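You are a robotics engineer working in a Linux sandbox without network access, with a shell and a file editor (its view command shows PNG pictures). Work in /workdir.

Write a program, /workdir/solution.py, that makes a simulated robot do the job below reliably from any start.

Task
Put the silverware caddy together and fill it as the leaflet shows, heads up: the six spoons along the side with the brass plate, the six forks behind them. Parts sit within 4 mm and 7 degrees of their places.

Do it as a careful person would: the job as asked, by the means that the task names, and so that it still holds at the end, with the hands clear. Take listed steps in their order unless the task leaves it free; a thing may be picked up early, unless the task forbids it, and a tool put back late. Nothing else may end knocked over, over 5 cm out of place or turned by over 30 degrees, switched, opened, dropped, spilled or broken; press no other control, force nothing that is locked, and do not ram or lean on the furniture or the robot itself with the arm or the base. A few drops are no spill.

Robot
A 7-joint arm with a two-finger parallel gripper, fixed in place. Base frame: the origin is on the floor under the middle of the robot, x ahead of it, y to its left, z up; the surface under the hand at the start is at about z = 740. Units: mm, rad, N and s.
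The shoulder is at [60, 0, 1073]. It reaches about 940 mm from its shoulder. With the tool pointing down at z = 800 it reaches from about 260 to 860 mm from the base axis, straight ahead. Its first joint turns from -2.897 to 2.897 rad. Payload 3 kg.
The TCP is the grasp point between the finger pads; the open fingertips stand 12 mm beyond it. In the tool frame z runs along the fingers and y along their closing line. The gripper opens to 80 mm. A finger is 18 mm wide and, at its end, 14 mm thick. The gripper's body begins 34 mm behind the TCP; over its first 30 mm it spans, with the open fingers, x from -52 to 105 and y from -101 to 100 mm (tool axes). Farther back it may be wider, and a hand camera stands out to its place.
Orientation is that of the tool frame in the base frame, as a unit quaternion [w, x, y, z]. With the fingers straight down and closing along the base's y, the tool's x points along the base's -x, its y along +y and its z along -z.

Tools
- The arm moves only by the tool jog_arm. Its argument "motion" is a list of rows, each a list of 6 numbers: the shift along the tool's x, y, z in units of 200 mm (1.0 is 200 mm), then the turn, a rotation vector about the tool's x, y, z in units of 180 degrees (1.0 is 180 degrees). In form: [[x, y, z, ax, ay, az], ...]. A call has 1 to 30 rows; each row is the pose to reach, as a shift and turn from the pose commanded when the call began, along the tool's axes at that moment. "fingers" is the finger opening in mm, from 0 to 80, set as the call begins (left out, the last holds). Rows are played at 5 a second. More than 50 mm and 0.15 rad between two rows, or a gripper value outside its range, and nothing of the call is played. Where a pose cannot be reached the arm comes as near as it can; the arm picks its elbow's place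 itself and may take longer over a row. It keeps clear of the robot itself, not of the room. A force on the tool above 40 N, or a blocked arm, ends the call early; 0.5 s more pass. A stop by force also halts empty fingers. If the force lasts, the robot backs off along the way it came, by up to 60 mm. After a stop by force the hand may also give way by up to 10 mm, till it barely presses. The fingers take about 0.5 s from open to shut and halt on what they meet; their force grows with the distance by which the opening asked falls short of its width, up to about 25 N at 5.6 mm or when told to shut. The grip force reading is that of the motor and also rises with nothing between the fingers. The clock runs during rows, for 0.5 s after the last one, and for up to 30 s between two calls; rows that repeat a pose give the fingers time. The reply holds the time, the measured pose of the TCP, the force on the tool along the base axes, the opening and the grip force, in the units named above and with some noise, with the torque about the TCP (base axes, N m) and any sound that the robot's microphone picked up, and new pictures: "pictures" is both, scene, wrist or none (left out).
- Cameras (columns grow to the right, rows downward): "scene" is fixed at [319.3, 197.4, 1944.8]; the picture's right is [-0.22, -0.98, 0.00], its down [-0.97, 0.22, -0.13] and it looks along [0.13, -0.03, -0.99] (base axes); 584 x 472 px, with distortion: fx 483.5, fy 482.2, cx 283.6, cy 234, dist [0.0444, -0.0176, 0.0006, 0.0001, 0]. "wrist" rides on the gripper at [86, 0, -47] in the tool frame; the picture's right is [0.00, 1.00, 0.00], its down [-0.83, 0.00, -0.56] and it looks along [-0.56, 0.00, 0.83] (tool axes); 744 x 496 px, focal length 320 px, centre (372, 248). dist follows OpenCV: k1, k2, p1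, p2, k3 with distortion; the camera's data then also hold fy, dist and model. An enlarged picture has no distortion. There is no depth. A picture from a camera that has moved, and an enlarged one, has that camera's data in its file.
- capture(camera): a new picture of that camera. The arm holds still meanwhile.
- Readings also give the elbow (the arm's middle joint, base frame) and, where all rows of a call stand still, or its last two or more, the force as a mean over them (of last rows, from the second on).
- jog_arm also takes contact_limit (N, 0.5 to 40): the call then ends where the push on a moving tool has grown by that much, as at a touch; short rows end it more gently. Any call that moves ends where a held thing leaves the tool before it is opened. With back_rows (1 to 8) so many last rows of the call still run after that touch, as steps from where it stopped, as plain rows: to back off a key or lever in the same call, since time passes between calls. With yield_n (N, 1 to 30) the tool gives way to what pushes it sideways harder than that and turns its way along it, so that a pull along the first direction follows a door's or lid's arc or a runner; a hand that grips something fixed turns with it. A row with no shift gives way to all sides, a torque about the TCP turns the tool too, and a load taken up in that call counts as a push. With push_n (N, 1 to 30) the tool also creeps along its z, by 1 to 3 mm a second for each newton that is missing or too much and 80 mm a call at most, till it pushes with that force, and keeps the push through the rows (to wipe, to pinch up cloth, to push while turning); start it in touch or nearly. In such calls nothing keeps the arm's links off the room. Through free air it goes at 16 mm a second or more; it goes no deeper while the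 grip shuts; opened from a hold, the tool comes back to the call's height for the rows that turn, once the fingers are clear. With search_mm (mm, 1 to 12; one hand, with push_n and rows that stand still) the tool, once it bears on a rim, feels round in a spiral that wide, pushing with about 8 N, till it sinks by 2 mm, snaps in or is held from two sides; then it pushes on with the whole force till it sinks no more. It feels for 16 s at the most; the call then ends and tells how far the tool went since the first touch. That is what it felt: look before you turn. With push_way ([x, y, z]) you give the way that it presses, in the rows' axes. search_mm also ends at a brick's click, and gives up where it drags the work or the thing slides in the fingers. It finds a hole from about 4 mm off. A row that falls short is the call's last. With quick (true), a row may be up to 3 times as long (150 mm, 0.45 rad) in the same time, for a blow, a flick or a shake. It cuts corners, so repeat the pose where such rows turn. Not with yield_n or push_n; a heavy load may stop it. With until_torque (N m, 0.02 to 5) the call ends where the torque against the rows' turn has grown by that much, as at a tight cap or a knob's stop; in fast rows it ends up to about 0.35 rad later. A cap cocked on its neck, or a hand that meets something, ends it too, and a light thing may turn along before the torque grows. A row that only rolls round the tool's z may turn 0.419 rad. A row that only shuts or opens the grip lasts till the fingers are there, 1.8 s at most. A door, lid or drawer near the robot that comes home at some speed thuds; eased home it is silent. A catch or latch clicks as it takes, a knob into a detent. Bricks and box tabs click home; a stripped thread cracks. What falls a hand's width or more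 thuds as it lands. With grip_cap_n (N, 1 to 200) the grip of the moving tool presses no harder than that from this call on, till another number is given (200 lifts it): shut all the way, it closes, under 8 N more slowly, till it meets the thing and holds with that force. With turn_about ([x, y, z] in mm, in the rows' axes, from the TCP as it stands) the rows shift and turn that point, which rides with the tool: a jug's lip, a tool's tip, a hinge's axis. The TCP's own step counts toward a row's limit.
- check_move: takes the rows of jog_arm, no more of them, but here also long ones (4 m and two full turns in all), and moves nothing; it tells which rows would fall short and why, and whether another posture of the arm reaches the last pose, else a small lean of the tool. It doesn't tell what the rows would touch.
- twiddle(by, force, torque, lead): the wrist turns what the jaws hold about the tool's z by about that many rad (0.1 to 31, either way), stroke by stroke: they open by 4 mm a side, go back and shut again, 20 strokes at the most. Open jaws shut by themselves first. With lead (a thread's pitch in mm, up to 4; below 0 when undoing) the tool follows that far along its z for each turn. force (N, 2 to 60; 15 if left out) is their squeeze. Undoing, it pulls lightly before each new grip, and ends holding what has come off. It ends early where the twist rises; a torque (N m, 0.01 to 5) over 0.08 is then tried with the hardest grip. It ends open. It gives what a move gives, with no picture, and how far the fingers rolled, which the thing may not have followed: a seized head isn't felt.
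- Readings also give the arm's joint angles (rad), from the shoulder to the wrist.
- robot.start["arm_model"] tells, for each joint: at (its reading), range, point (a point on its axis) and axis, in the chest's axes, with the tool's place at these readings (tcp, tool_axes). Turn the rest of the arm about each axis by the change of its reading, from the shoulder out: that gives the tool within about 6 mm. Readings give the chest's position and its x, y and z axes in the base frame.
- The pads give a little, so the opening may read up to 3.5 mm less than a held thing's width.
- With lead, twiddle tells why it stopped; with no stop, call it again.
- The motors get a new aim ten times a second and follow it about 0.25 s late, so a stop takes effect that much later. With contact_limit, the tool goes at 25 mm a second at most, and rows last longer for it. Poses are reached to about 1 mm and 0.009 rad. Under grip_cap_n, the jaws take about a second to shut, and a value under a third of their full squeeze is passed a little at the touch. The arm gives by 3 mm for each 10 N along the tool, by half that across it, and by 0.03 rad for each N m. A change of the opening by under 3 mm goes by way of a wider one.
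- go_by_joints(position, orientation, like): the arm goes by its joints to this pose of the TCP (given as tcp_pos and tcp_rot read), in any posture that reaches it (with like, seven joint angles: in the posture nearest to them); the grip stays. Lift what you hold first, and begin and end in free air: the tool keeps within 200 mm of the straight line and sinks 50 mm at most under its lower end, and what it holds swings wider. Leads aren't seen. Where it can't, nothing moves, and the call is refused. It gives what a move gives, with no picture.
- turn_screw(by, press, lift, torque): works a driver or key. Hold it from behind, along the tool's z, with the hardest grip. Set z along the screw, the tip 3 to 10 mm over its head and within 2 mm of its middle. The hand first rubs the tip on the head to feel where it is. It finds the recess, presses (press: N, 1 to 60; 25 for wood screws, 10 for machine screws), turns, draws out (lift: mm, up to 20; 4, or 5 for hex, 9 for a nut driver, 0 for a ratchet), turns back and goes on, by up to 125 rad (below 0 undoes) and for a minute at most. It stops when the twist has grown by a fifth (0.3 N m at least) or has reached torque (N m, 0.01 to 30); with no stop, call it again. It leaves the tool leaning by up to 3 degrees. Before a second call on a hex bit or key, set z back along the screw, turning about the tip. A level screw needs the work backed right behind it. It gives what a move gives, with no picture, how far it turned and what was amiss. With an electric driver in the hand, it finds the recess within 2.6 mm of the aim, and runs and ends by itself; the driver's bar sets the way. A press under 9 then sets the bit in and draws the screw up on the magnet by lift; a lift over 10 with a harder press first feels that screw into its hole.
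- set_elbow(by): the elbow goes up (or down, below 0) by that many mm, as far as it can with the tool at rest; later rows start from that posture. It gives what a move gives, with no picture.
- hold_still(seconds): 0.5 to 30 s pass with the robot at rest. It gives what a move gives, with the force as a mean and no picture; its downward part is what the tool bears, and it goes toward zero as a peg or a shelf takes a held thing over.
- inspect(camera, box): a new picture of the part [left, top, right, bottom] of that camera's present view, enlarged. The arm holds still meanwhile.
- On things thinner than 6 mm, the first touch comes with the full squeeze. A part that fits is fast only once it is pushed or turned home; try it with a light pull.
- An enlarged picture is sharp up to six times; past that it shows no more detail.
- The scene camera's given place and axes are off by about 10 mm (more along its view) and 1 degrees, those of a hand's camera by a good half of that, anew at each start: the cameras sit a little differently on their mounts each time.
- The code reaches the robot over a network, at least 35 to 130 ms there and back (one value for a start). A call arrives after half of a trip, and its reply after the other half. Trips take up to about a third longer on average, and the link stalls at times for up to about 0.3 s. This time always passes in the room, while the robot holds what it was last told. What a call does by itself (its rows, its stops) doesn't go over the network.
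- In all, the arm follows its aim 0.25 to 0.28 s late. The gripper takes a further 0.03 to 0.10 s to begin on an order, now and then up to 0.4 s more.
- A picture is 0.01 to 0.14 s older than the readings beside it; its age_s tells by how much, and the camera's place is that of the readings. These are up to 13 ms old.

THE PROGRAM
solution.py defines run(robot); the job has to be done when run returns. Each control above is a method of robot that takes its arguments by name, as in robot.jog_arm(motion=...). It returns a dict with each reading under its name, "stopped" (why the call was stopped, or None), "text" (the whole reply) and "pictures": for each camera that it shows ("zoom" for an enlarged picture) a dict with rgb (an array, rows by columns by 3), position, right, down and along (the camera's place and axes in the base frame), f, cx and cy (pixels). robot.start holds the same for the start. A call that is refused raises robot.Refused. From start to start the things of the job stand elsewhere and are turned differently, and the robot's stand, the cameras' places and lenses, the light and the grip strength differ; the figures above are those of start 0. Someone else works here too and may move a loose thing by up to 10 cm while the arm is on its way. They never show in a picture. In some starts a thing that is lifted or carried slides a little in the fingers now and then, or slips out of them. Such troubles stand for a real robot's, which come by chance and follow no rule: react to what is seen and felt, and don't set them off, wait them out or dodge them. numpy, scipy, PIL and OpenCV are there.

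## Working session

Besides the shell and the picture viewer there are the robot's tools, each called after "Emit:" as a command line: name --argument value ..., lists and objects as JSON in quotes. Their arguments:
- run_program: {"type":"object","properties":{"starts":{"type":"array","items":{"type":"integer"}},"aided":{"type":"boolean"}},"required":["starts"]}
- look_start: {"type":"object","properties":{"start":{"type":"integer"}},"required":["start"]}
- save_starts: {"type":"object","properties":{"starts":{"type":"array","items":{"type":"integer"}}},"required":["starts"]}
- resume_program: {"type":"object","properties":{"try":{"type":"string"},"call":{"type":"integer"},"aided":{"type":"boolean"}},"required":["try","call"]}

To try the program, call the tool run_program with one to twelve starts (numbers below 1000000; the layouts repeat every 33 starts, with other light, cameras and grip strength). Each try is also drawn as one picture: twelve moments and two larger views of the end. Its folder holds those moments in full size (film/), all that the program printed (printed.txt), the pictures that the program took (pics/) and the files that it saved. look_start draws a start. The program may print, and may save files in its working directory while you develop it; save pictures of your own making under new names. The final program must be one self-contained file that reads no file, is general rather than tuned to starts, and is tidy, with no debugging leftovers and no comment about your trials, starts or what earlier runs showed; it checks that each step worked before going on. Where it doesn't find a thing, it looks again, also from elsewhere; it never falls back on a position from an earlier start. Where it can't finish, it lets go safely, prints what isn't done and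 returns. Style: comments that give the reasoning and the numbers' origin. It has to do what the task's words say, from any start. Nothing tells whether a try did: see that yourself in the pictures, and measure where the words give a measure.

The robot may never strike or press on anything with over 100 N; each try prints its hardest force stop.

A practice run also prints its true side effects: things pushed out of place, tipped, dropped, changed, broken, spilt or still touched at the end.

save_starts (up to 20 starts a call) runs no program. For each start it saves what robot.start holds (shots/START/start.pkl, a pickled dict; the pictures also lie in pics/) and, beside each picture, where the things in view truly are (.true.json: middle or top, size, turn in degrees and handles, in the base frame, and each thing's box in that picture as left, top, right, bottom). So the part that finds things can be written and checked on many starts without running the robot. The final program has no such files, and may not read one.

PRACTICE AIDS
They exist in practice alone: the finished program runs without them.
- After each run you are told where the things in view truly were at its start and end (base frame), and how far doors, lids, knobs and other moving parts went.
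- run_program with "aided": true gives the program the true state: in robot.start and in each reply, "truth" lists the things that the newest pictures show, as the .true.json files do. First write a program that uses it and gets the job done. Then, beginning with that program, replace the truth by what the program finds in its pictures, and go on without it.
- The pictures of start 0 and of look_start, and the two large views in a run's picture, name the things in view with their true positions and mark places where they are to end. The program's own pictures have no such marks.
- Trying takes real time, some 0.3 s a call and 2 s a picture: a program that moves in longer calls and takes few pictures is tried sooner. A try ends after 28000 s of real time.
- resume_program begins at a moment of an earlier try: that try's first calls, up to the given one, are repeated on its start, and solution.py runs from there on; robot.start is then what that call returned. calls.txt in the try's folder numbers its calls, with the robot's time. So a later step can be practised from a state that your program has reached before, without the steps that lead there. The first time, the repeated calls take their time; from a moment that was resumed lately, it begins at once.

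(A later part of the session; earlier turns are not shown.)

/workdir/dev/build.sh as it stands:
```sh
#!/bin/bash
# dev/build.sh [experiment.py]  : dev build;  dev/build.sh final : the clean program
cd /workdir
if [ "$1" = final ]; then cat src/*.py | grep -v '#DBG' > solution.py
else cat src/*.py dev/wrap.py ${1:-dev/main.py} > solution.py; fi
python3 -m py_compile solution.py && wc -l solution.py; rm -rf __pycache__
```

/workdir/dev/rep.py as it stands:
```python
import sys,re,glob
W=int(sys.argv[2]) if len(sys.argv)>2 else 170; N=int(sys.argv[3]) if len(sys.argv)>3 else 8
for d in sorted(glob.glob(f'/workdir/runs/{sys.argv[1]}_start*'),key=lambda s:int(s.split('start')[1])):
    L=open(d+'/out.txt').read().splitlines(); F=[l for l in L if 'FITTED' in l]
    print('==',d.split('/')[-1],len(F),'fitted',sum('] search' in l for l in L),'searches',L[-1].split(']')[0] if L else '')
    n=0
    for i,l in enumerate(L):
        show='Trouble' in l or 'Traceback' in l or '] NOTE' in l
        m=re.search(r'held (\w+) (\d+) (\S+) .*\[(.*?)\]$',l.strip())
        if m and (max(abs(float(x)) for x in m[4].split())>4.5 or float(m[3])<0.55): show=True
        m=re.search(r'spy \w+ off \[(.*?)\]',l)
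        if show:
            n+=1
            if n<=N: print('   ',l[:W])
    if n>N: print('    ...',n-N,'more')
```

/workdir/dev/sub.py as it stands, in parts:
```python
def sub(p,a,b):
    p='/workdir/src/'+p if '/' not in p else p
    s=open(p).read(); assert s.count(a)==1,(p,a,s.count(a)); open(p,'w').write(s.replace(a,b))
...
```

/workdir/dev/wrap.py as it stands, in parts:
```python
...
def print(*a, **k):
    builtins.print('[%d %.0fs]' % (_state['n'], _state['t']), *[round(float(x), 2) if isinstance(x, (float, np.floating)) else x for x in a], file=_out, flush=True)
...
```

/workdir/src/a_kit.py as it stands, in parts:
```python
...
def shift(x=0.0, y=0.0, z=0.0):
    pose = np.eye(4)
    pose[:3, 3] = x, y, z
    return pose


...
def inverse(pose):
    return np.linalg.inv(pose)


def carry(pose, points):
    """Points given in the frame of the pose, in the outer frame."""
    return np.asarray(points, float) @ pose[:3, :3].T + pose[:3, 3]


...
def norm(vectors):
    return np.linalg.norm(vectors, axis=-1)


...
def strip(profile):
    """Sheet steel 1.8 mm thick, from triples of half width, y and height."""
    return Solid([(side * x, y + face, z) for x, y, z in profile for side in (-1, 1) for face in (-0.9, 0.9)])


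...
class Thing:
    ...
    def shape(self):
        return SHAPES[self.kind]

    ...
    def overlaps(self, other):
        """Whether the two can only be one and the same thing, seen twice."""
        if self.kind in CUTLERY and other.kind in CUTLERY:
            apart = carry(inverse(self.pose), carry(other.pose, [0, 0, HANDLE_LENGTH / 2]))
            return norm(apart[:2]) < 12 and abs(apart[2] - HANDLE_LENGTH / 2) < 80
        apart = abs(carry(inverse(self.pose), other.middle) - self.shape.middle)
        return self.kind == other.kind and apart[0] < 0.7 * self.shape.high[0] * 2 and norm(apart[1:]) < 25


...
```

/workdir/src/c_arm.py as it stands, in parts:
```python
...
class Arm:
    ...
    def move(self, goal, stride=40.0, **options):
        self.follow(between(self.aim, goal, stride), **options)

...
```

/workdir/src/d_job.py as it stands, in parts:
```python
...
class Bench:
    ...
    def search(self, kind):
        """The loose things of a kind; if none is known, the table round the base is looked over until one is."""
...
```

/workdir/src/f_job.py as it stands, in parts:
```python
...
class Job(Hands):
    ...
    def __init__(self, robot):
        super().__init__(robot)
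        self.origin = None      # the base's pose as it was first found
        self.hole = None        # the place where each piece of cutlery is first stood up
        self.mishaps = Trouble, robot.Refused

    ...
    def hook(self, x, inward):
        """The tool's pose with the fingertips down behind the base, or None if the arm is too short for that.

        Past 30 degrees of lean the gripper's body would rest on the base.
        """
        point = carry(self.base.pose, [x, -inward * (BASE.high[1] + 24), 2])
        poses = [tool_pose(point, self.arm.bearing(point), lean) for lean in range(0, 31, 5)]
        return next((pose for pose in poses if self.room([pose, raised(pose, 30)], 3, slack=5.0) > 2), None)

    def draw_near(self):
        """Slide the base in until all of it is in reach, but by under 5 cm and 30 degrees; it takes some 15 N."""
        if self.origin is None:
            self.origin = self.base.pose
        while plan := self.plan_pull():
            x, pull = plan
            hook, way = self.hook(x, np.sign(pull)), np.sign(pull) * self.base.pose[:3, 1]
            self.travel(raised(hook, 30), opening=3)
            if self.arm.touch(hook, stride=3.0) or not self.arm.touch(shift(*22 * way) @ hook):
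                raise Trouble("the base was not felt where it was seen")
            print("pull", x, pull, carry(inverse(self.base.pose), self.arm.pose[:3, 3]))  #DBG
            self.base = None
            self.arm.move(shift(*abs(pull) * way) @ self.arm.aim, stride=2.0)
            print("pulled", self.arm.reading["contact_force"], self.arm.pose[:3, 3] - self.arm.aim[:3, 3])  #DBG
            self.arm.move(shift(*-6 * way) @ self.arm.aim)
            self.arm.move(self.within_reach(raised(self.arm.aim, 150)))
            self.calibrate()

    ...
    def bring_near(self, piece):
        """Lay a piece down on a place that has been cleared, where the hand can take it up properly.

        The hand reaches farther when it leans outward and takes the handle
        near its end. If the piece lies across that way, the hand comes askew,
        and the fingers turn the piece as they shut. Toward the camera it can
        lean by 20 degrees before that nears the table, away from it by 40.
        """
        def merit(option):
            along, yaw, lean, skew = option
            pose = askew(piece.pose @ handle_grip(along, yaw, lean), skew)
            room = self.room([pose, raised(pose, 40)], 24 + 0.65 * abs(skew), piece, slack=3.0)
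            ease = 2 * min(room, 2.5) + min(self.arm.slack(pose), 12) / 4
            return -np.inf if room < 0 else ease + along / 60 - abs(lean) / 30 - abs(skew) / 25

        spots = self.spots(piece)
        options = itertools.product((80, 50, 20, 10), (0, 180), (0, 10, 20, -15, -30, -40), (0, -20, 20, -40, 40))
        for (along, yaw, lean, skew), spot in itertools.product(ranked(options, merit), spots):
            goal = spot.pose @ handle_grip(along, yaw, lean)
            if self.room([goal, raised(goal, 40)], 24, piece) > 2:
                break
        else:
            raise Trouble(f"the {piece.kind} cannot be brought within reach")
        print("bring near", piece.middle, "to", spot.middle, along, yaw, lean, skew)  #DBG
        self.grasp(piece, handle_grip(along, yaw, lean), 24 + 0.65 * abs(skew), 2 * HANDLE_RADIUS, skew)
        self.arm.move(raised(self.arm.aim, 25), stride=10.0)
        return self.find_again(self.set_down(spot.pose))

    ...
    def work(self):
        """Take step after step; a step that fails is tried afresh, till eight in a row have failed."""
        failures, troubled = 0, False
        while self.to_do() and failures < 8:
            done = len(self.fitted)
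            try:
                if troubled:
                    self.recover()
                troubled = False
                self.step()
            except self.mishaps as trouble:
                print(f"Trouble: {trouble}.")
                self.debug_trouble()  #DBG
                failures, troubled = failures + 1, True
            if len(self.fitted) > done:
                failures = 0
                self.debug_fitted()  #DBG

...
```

View /workdir/dev/m.png

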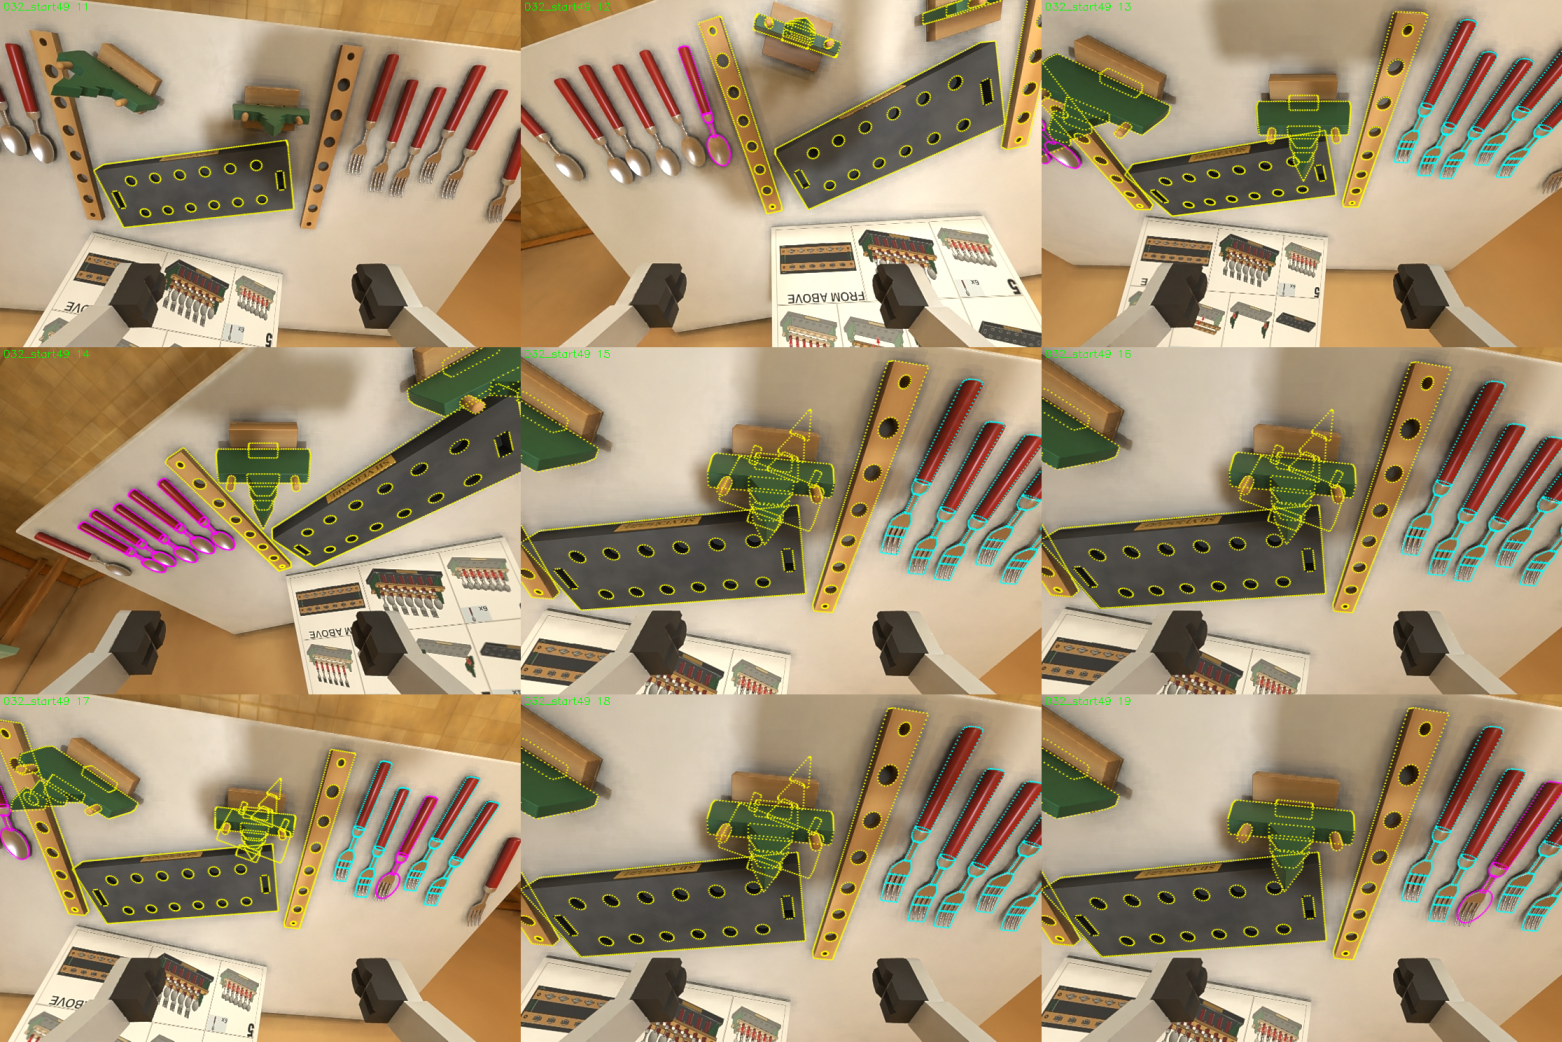

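```bash
cd /workdir; cat > /tmp/e4.py <<'EOF'
exec(open('/workdir/dev/sub.py').read())
sub('a_kit.py','''        apart = abs(carry(inverse(self.pose), other.middle) - self.shape.middle)
''','''        # An end that is only glimpsed may be taken for a lying one; two holders are 62 mm apart at least.
        if self.kind == other.kind == "end" and norm((self.middle - other.middle)[:2]) < 55:
            return True
        apart = abs(carry(inverse(self.pose), other.middle) - self.shape.middle)
''')
sub('f_job.py','Past 30 degrees of lean the gripper\'s body would rest on the base.','Past 25 degrees of lean the camera would rest on the base.')
sub('f_job.py','range(0, 31, 5)','range(0, 26, 5)')
sub('f_job.py','''            self.arm.move(shift(*abs(pull) * way) @ self.arm.aim, stride=2.0)
''','''            # Under that force the arm gives and the leaning fingers ride up, which loses some 8 mm.
            self.arm.move(shift(*(abs(pull) + 8) * way) @ self.arm.aim, stride=2.0)
''')
sub('f_job.py','self.arm.move(shift(*-6 * way) @ self.arm.aim)','self.arm.move(shift(*-12 * way) @ self.arm.aim)')
sub('f_job.py','''        self.mishaps = Trouble''','''        self.tried = []         # the ways in which the hand has reached for a far piece since the last one went in
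        self.mishaps = Trouble''')
sub('f_job.py','''            return -np.inf if room < 0 else ease + along / 60 - abs(lean) / 30 - abs(skew) / 25
''','''            doubt = abs(lean) / 30 + abs(skew) / 25 + 2 * self.tried.count((yaw, lean))
            return -np.inf if room < 0 else ease + along / 60 - doubt
''')
sub('f_job.py','''        print("bring near"''','''        self.tried.append((yaw, lean))
        print("bring near"''')
sub('f_job.py','''                failures = 0
''','''                failures, self.tried = 0, []
''')
EOF
python3 /tmp/e4.py; dev/build.sh
```

```text
1922 solution.py
```

Emit:
run_program --starts '[49,51]'

```text
start 49: the program ran to its end; ended at 1749 s after 562 calls; force stops 0; side effects: none; picture: runs/034_start49/film.png
truly, at the start (base frame, mm): slate caddy base middle [630.0, 514.0, 753.0], turned -31.0 degrees; pine tree end middle [444.0, 486.0, 813.0], turned -43.0 degrees; pine tree end middle [583.0, 321.0, 813.0], turned -77.0 degrees; caddy rail middle [418.0, 605.0, 746.0], turned 45.0 degrees; caddy rail middle [735.0, 322.0, 746.0], turned 45.0 degrees; bistro fork middle [333.0, 603.0, 747.0], turned -46.0 degrees; bistro fork middle [322.0, 655.0, 747.0], turned -43.0 degrees; bistro fork middle [296.0, 689.0, 747.0], turned -45.0 degrees; bistro fork middle [243.0, 695.0, 747.0], turned -45.0 degrees; bistro fork middle [226.0, 751.0, 747.0], turned -43.0 degrees; bistro fork middle [192.0, 849.0, 747.0], turned -30.0 degrees; bistro spoon middle [737.0, 250.0, 747.0], turned -48.0 degrees; bistro spoon middle [764.0, 209.0, 747.0], turned -43.0 degrees; bistro spoon middle [803.0, 179.0, 747.0], turned -45.0 degrees; bistro spoon middle [830.0, 135.0, 747.0], turned -46.0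 degrees; bistro spoon middle [864.0, 110.0, 747.0], turned -43.0 degrees
truly, at the end (base frame, mm): slate caddy base middle [618.0, 496.0, 753.0], turned -37.0 degrees; pine tree end middle [500.0, 584.0, 818.0], turned -126.0 degrees; pine tree end middle [736.0, 409.0, 818.0], turned -126.0 degrees; caddy rail middle [598.0, 470.0, 824.0], turned 143.0 degrees; caddy rail middle [637.0, 524.0, 824.0], turned 143.0 degrees; bistro fork middle [550.0, 589.0, 850.0], turned -36.0 degrees; bistro fork middle [584.0, 562.0, 850.0], turned -36.0 degrees; bistro fork middle [620.0, 537.0, 850.0], turned -36.0 degrees; bistro fork middle [655.0, 511.0, 850.0], turned -37.0 degrees; bistro fork middle [691.0, 484.0, 850.0], turned -37.0 degrees; bistro fork middle [725.0, 458.0, 850.0], turned -36.0 degrees; bistro spoon middle [509.0, 534.0, 847.0], turned -36.0 degrees; bistro spoon middle [544.0, 508.0, 847.0], turned -36.0 degrees; bistro spoon middle [580.0, 483.0, 847.0], turned -36.0 degrees; bistro spoon middle [614.0, 456.0, 847.0], turned -36.0 degrees; bistro spoon middle [650.0, 431.0, 847.0], turned -36.0 degrees
left: [] t 1748.6

start 51: the program ran to its end; ended at 1567 s after 507 calls; force stops 0; side effects: none; picture: runs/034_start51/film.png
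truly, at the start (base frame, mm): slate caddy base middle [520.0, 416.0, 753.0], turned -40.0 degrees; pine tree end middle [344.0, 379.0, 813.0], turned -42.0 degrees; pine tree end middle [515.0, 239.0, 813.0], turned -53.0 degrees; caddy rail middle [364.0, 551.0, 746.0], turned 45.0 degrees; caddy rail middle [664.0, 251.0, 746.0], turned 45.0 degrees; bistro fork middle [286.0, 550.0, 747.0], turned -46.0 degrees; bistro fork middle [251.0, 584.0, 747.0], turned -43.0 degrees; bistro fork middle [225.0, 619.0, 747.0], turned -45.0 degrees; bistro fork middle [195.0, 655.0, 747.0], turned -47.0 degrees; bistro fork middle [156.0, 680.0, 747.0], turned -43.0 degrees; bistro fork middle [137.0, 774.0, 747.0], turned -42.0 degrees; bistro spoon middle [659.0, 164.0, 747.0], turned -46.0 degrees; bistro spoon middle [694.0, 138.0, 747.0], turned -43.0 degrees; bistro spoon middle [733.0, 108.0, 747.0], turned -45.0 degrees; bistro spoon middle [759.0, 64.0, 747.0], turned -46.0 degrees; bistro spoon middle [793.0, 39.0, 747.0], turned -43.0 degrees
truly, at the end (base frame, mm): slate caddy base middle [520.0, 416.0, 753.0], turned -40.0 degrees; pine tree end middle [407.0, 512.0, 818.0], turned -130.0 degrees; pine tree end middle [632.0, 321.0, 818.0], turned -130.0 degrees; caddy rail middle [542.0, 442.0, 824.0], turned 140.0 degrees; caddy rail middle [497.0, 391.0, 824.0], turned 139.0 degrees; bistro fork middle [457.0, 512.0, 850.0], turned -40.0 degrees; bistro fork middle [493.0, 485.0, 850.0], turned -40.0 degrees; bistro fork middle [524.0, 458.0, 850.0], turned -40.0 degrees; bistro fork middle [559.0, 429.0, 850.0], turned -41.0 degrees; bistro fork middle [592.0, 400.0, 850.0], turned -41.0 degrees; bistro fork middle [626.0, 371.0, 850.0], turned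 -40.0 degrees; bistro spoon middle [412.0, 461.0, 847.0], turned -40.0 degrees; bistro spoon middle [447.0, 433.0, 847.0], turned -40.0 degrees; bistro spoon middle [480.0, 405.0, 847.0], turned -40.0 degrees; bistro spoon middle [514.0, 376.0, 847.0], turned -40.0 degrees; bistro spoon middle [548.0, 348.0, 847.0], turned -40.0 degrees
left: [] t 1566.9
```

```bash
cd /workdir; cp -r src src_034; python3 dev/rep.py 034; head -24 runs/034_start49/out.txt | cut -c1-160; grep "bring near" runs/034*/out.txt
```

```text
== 034_start49 16 fitted 4 searches [562 1749s
    [85 270s] Trouble: the rail has been moved.
== 034_start51 16 fitted 5 searches [507 1567s
[6 24s] calib 0.94 0.91 [629.71 514.18 766.  ] 148.77
[6 24s] brass [1.01 0.18]
[9 34s] table 0.4
[10 35s] lacking 27.6 ('end', 147.0, 0.0)
[17 66s] pull 45.0 -21.0 [45.06 74.58  2.  ]
[18 70s] pulled [10.5, 13.1, 5.6] [1.57 2.8  3.5 ]
[26 97s] calib 0.93 0.89 [620.87 501.12 766.4 ] 145.34
[26 97s] brass [1.01 0.17]
[29 109s] table 0.0
[30 110s] lacking 5.28 ('end', 147.0, 0.0)
[37 142s] pull 90.0 -9.28 [89.48 74.61  2.3 ]
[38 144s] pulled [10.7, 10.7, 5.7] [1.56 2.21 2.7 ]
[46 171s] calib 0.92 0.88 [617.71 496.3  766.4 ] 143.46
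[46 171s] brass [1.01 0.17]
[49 182s] table -0.2
[50 183s] lacking -4.36 ('end', 147.0, 0.0)
[51 186s] choose 4.83 [ 0.  0. 90.] 85.13 0.44
[52 194s] last look end 0.89 [-1.3   0.84  0.  ]
[55 200s] grasp end 11.9 [-0.14  0.02 -0.5 ]
[56 202s] held end 2 0.97 [-1.33 -0.1   2.26] [-0.3   1.1   0.12] [0.38 0.37 2.25]
[57 206s] held end 2 0.98 [ 0.72 -0.07  0.01] [-0.34  0.06 -0.12] [0.82 0.46 0.01]
[61 212s] stop end -5.0 [ 0.29  0.4  -0.  ] [0.1, -0.02, 0.01]
[64 217s] confirm ('end', -147.0, 0.0) 0.88 [ 0.07 -0.04  0.  ]
[64 217s] FITTED ('end', -147.0, 0.0) [] [499.6  583.82 818.2 ] -36.54 real 216 cpu 51
runs/034_start49/out.txt:[285 906s] bring near [192.01 849.17 747.7 ] to [332.29 603.56 747.7 ] 80 180 -30 0
runs/034_start49/out.txt:[468 1487s] bring near [864.18 109.61 747.7 ] to [735.31 248.43 747.7 ] 80 0 10 0
runs/034_start49/out.txt:[515 1615s] bring near [908.03  25.36 747.7 ] to [732.85 246.7  747.7 ] 20 0 10 0
runs/034_start51/out.txt:[454 1418s] bring near [920.56  67.61 747.9 ] to [734.97 109.88 747.9 ] 10 0 10 0
```

View /workdir/runs/034_start49/film.png

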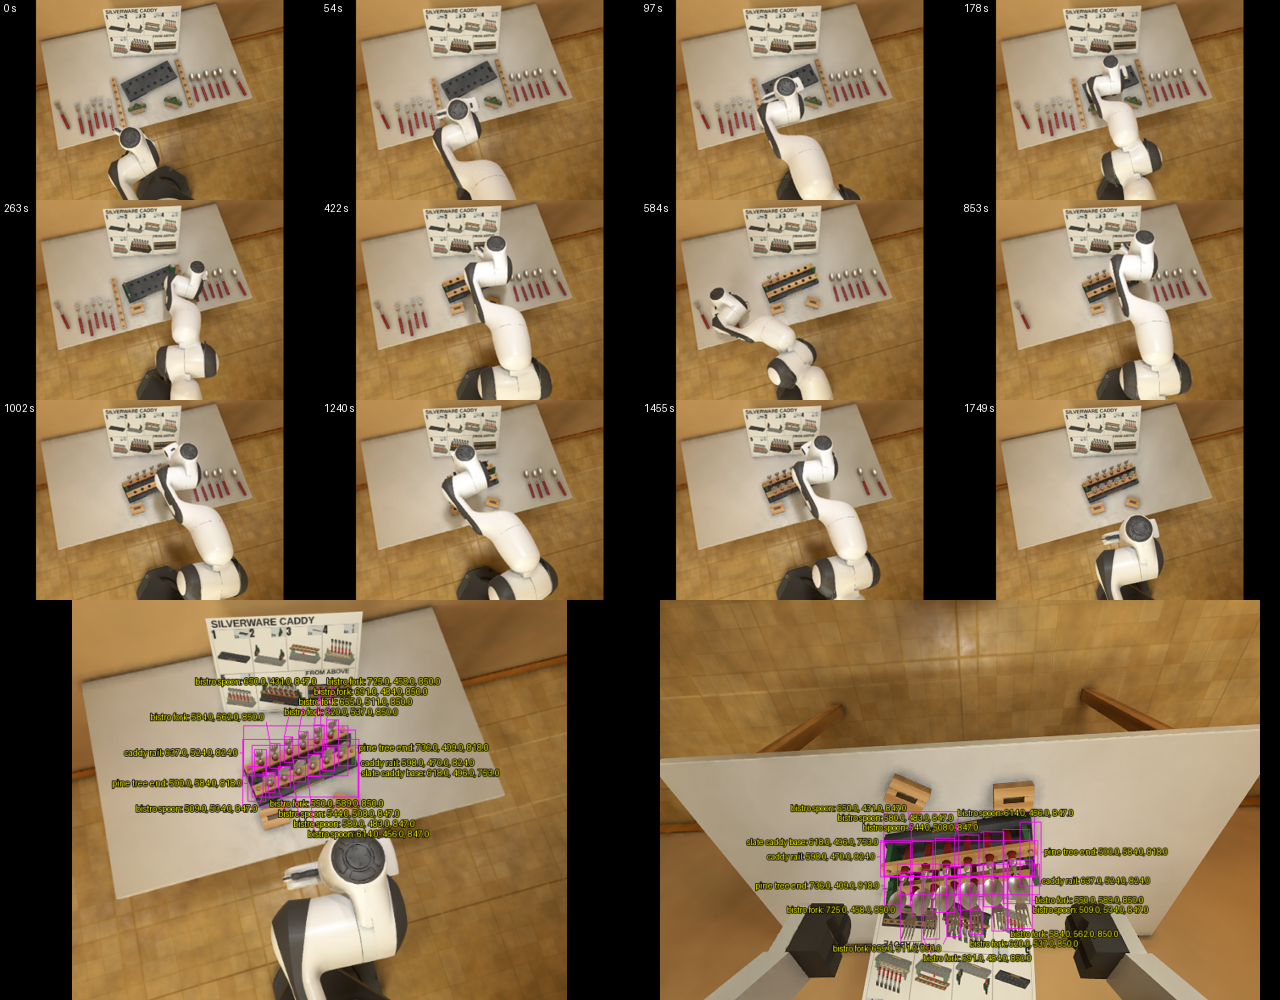

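```bash
cd /workdir; for d in runs/0[123]*_start*; do n=$(basename $d); f=$d/out.txt; [ -f $f ] || f=$d/printed.txt; [ -f $f ] || continue; t=$(grep -h "Trouble" $f | head -4 | sed 's/Trouble: //' | cut -c1-75 | tr '\n' '|'); s=$(grep -hE "held (end|rail)" $f | python3 -c "
import sys,re
for l in sys.stdin:
    m=re.search(r'(\d+s)\] held (\w+) .*\[(.*?)\]\$',l.strip())
    if m and max(abs(float(x)) for x in m[3].split())>4.5: print('SLID',m[1],m[2],m[3],end='|')
"); echo "$n $t $s"; done | tail -75
```

```text
010_start6     raise Trouble(f"no loose {kind} is to be seen")|<run_path>.no loose end is to be seen| 
011_start0     raise Trouble("the arm fell short of its aim")|<run_path>.the arm fell short of its aim| 
012_start0     raise Trouble("the base is not where it was")|<run_path>.the base is not where it was| 
012_start33     raise Trouble(f"the move was {stopped.split(';')[0]}")|<run_path>.the move was stopped in row 3: the held thing left the tool| 
013_start1     raise Trouble(f"the fingers met something on their way round the {thing|<run_path>.the fingers met something on their way round the fork|    except Trouble as e: print('trouble',e); b.held=None; arm.fingers(60); |    raise Trouble(f"the move was {stopped.split(';')[0]}")| 
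013_start4  
014_start1  
014_start11  
014_start2  
015_start1     raise Trouble(f"there is no free spot for the {piece.kind}")|<run_path>.there is no free spot for the spoon|    raise Trouble(f"there is no free spot for the {piece.kind}")|<run_path>.there is no free spot for the spoon| 
015_start3  
016_start1     if arm.opening>14 or arm.opening<1: raise Trouble('no flip')|<run_path>.no flip| 
016_start3     if arm.opening>14 or arm.opening<1: raise Trouble('no flip')|<run_path>.no flip| 
017_start1  
018_start1  
019_start1  
019_start11  
019_start2  
020_start1  
020_start11     raise Trouble(f"the {thing.kind} is not in the hand as it was taken")|<run_path>.the end is not in the hand as it was taken| 
020_start2     raise Trouble(f"the fingers met something on their way round the {thing|<run_path>.the fingers met something on their way round the rail| 
021_start1  
021_start11  
021_start2  
021_start6  
022_start0 [225 584s] the arm fell short of its aim.|[231 592s] the arm fell short of its aim.|[237 601s] the arm fell short of its aim.|[243 609s] the arm fell short of its aim.| 
022_start11  
022_start3  
022_start6 [58 176s] the rail is not where it was.| 
023_start33 [339 921s] the arm fell short of its aim.|[348 947s] the arm fell short of its aim.|[357 973s] the arm fell short of its aim.|[366 1000s] the arm fell short of its aim.| 
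023_start34  
023_start35  
023_start36 [73 217s] the move was stopped in row 7: the held thing left the tool.| SLID 70s end 39.12 -0.4  17.12|SLID 98s end  8.   -0.17 -2.28|
023_start37  
023_start38  
023_start39  
023_start40  
023_start41 [258 665s] no loose fork is to be seen.|[273 739s] no loose fork is to be seen.|[288 810s] no loose fork is to be seen.|[302 876s] no loose fork is to be seen.| 
023_start42  
023_start43  
023_start44  
024_start66  
024_start69  
024_start70  
024_start72  SLID 69s end 42.52 -0.39 17.52|SLID 110s end 11.85 -0.74 -7.15|
024_start74 [446 1194s] the spoon cannot be brought within reach.|[451 1202s] the spoon cannot be brought within reach.|[456 1210s] the spoon cannot be brought within reach.|[461 1218s] the spoon cannot be brought within reach.| 
024_start77  
025_start110  
025_start67 [44 135s] the rail has been moved.| 
025_start68  
025_start71  
025_start73  
025_start74  
025_start75  
025_start76  
026_start12 the rail has been moved.| 
026_start13 the end slid down between the fingers.|the rail has been moved.| 
026_start14 the rail has been moved.| 
026_start15  
026_start16 there is no room for the hand at the end.|there is no room for the hand at the end.|there is no room for the hand at the end.|there is no room for the hand at the end.| 
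026_start17  
026_start18 the arm fell short of its aim.|the arm fell short of its aim.|the arm fell short of its aim.|the arm fell short of its aim.| 
026_start19  
026_start20 the arm fell short of its aim.| 
026_start21  
028_start18 [472 1390s] the arm fell short of its aim.|[486 1433s] the arm fell short of its aim.|[500 1480s] the arm fell short of its aim.|[514 1525s] the arm fell short of its aim.| 
028_start20 [33 108s] the arm fell short of its aim.|[78 225s] the rail has been moved.| 
029_start49     raise Trouble("the arm fell short of its aim")|<run_path>.the arm fell short of its aim| 
030_start49  
031_start51  
031_start53  
032_start49 [18 90s] the end is not where it was.|[51 224s] the base was not felt where it was seen.|[64 272s] the base was not felt where it was seen.|[77 322s] the base was not felt where it was seen.| 
032_start51 [368 1040s] the spoon does not stand in its hole.|[628 1624s] the spoon does not stand in its hole.|[638 1646s] the spoon cannot be brought within reach.|[647 1682s] the spoon cannot be brought within reach.| 
034_start49 [85 270s] the rail has been moved.| 
034_start51  
```

```bash
cd /workdir; cat dev/main2.py; cat dev/x5.py; tail -12 runs/012_start33/printed.txt | cut -c1-200; sed -n 1,60p runs/023_start36/out.txt | cut -c1-170
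```

```text
_run = run; _Job = Job
def run(robot):
    global _t0, Job; _t0 = _time.time()
    robot = Proxy(robot); b = _Job(robot); _state.update(job=b, spy='truth' in robot.start); Job = lambda r: b
    full = b.to_do; b.to_do = lambda: [p for p in full() if p[0] not in CUTLERY]
    try:
        _run(robot)
        builtins.print('left:', b.to_do(), 't', _state['t'])
    except Exception: print(traceback.format_exc()); builtins.print('EXC')
def run(robot):
    robot = Proxy(robot); j = Job(robot); a = j.arm
    try:
        j.calibrate()
        B = j.base.pose
        g = tool_pose([0, -8, FINGERTIP], 90)
        p = B @ g
        j.travel(raised(p, 20), 70)
        print(a.touch(raised(p, -5)), a.pose[:3, 3] - p[:3, 3])
        a.play([a.aim] * 10, push_n=25.0)
        for k in range(4):
            goal = shift(*B[:3, :3] @ [0, -6, 0]) @ a.aim
            a.play(between(a.aim, goal, 1.5), push_n=25.0, picture=True)
            print('dragged', a.reading['contact_force'], a.reading['torque'], carry(inverse(B), a.pose[:3, 3]), a.reading['stopped'], truth_near(robot, 'base', j.base.middle))
        a.play(between(a.aim, raised(a.aim, 40), 10)); a.aim = a.pose
        j.check_base(); B = j.base.pose
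        p = B @ tool_pose([0, 62 + 16, -4], 90, 15)
        print(a.slack(p))
        j.travel(raised(p, 40), 70)
        print(a.touch(p))
        for k in range(5):
            goal = shift(*B[:3, :3] @ [0, -6, 0]) @ a.aim
            a.play(between(a.aim, goal, 1.5), picture=True)
            print('hooked', a.reading['contact_force'], a.reading['torque'], carry(inverse(B), a.pose[:3, 3]), a.reading['stopped'], truth_near(robot, 'base', j.base.middle))
            if a.reading['stopped']: break
        a.play(between(a.aim, shift(*B[:3, :3] @ [0, 10, 0]) @ a.aim, 5))
        a.play(between(a.aim, j.within_reach(raised(a.aim, 40)), 10)); a.aim = a.pose
        j.check_base()
    except Exception: print(traceback.format_exc())
[8 32s] calib 0.88 0.73 [486.72 500.63 766.  ] 136.65
[8 32s] brass [np.float64(1.0493322610855103), np.float64(0.21139538288116455)]
[11 40s] table 0.4
[14 48s] choose 4.77 [ 0.  0. 90.] 100.8 -15.35
[15 55s] last look end 0.85 74 [-0.54  0.56  0.  ]
[20 63s] grasp end 12.0 [ 0.45  0.14 -0.2 ]
[21 65s]    spy end off [-0.  1. 26.] tilt 1 0 yaw -16.0 163 w 11.9
[22 70s]    spy end off [22.  0. 21.] tilt 21 0 yaw -133.0 47 w 11.9
[22 70s] held end 55 0.79 [ 9.65 -0.44 22.25] [-0.02 19.18  0.05] [39.12 -0.4  17.12]
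[23 74s]    spy end off [ 0. -0.  1.] tilt 3 0 yaw -134.0 46 w 11.9
[25 77s]    spy end off [ 1. -0.  1.] tilt 3 0 yaw -134.0 46 w 11.9
[25 77s] stop end -5.0 [ 0.73  0.83 15.52] [0.02, 0.02, 0.01]
[26 94s]    spy end off [ 2.  1. -1.] tilt 5 0 yaw -134.0 46 w 11.9
[26 94s] search [ 1.53  1.13 13.02]
[27 95s]    spy end off [ 1.  1. -1.] tilt 4 0 yaw -133.0 47 w 11.9
[28 98s]    spy end off [ 1. -0. -2.] tilt 5 0 yaw -133.0 47 w 11.9
[28 98s] held end 2 0.79 [-3.46 -0.46  2.69] [-0.3   6.28 -0.33] [ 8.   -0.17 -2.28]
[31 102s]    spy end off [-1.  0. -1.] tilt 1 0 yaw -133.0 47 w 11.9
[31 102s] stop end -5.0 [ 0.07 -0.06 12.77] [0.03, 0.01, 0.01]
[32 120s]    spy end off [ 2. -0. -3.] tilt 2 0 yaw -133.0 47 w 11.9
[32 120s] search [ 3.57  4.94 -0.53]
[35 126s] confirm ('end', -147.0, 0.0) 0.75 106 [-0.14  0.81  0.  ]
[35 126s] FITTED ('end', -147.0, 0.0) [('end', [380.0, 602.0, 818.0], -133.0, 0)] [379.83 601.54 818.4 ] -43.35 real 160 cpu 13
[36 129s] choose 4.81 [ 0.  0. 90.] 104.7 9.81
[37 136s] last look end 0.88 76 [-0.13 -0.24  0.  ]
[41 143s] grasp end 11.7 [-0.8  -0.56 -0.61]
[42 145s]    spy end off [ 0. -1.  1.] tilt 0 0 yaw -35.0 145 w 11.7
[43 149s]    spy end off [ 0.  0. -0.] tilt 1 1 yaw -133.0 47 w 11.8
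[43 149s] held end 2 0.96 [ 0.5  -0.5   0.33] [ 0.06 -0.15 -0.16] [ 0.25 -0.59  0.33]
[46 154s]    spy end off [ 0. -0.  0.] tilt 0 0 yaw -133.0 47 w 11.8
[46 154s] stop end -5.0 [0.43 0.76 0.01] [0.0, 0.03, -0.01]
[49 160s] confirm ('end', 147.0, 0.0) 0.78 102 [ 0.48 -0.14  0.  ]
[49 160s] FITTED ('end', 147.0, 0.0) [('end', [594.0, 400.0, 818.0], -133.0, 0)] [593.62 399.73 818.4 ] -43.35 real 198 cpu 16
[50 162s] choose 3.75 [-55.    0.   14.5] 14.66 91.79
[51 169s] last look rail 0.98 275 [ 0.06 -0.97  0.  ]
[54 174s] grasp rail 29.3 [ 0.44 -1.15  0.5 ]
[55 176s]    spy rail off [-0. -0.  1.] tilt 0 0 yaw 44.0 45 w 29.3
[56 181s]    spy rail off [-0. -1.  0.] tilt 0 0 yaw 136.0 136 w 29.3
[56 181s] held rail 2 0.92 [ 0.19 -0.41  0.38] [ 0.53 -0.19  0.35] [ 0.15 -0.88  0.2 ]
[62 189s]    spy rail off [-0.  0.  1.] tilt 0 0 yaw 136.0 137 w 29.3
[62 189s] stop rail -5.0 [ 0.26  0.69 -0.1 ] [-0.01, -0.01, 0.02]
[65 196s] confirm ('rail', 0.0, 34.0) 0.83 383 [0.31 0.78 0.  ]
[65 196s] FITTED ('rail', 0.0, 34.0) [('rail', [510.0, 526.0, 824.0], 136.0, 0)] [510.06 525.36 824.4 ] -43.35 real 254 cpu 21
[66 199s] choose 2.78 [-66.    0.   14.5] -25.85 92.99
[67 207s] last look rail 0.91 288 [-0.   -0.94  0.  ]
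[71 213s] grasp rail 29.1 [-0.36 -0.21  0.2 ]
[72 214s]    spy rail off [ 1.  0. -0.] tilt 0 0 yaw 45.0 45 w 29.1
[73 217s]    spy rail off [ 20.   2. 178.] tilt 0 0 yaw 51.0 49 w 0.0
[73 217s] Trouble: the move was stopped in row 7: the held thing left the tool.
[74 218s]    truth [('rail', [301.0, 615.0, 746.0], 51.0, 0)] tcp [270.9 579.1 932.2]
[79 227s] choose 3.68 [-55.    0.   14.5] -19.11 91.99
[80 236s] last look rail 0.97 292 [ 0.08 -0.66  0.  ]
[83 241s] grasp rail 29.4 [ 0.2  -0.33  0.7 ]
[84 242s]    spy rail off [-0.  0.  0.] tilt 0 0 yaw 51.0 51 w 29.4
[85 248s]    spy rail off [0. 0. 3.] tilt 3 0 yaw 136.0 136 w 29.4
[85 248s] held rail 2 0.96 [ 0.04 -0.5   0.47] [-0.    2.28 -0.11] [ 0.69 -0.39  2.65]
[88 254s]    spy rail off [-0. -0.  0.] tilt 0 0 yaw 137.0 137 w 29.4
[88 254s] stop rail -5.0 [ 0.48  0.6  -0.48] [0.01, 0.04, -0.02]
[91 261s] confirm ('rail', 0.0, -34.0) 0.93 402 [0.31 0.72 0.  ]
[91 261s] FITTED ('rail', 0.0, -34.0) [('rail', [464.0, 477.0, 824.0], 137.0, 0)] [463.39 475.91 824.4 ] -43.35 real 344 cpu 36
```

```bash
cd /workdir; dev/build.sh dev/main2.py
```

```text
1923 solution.py
```

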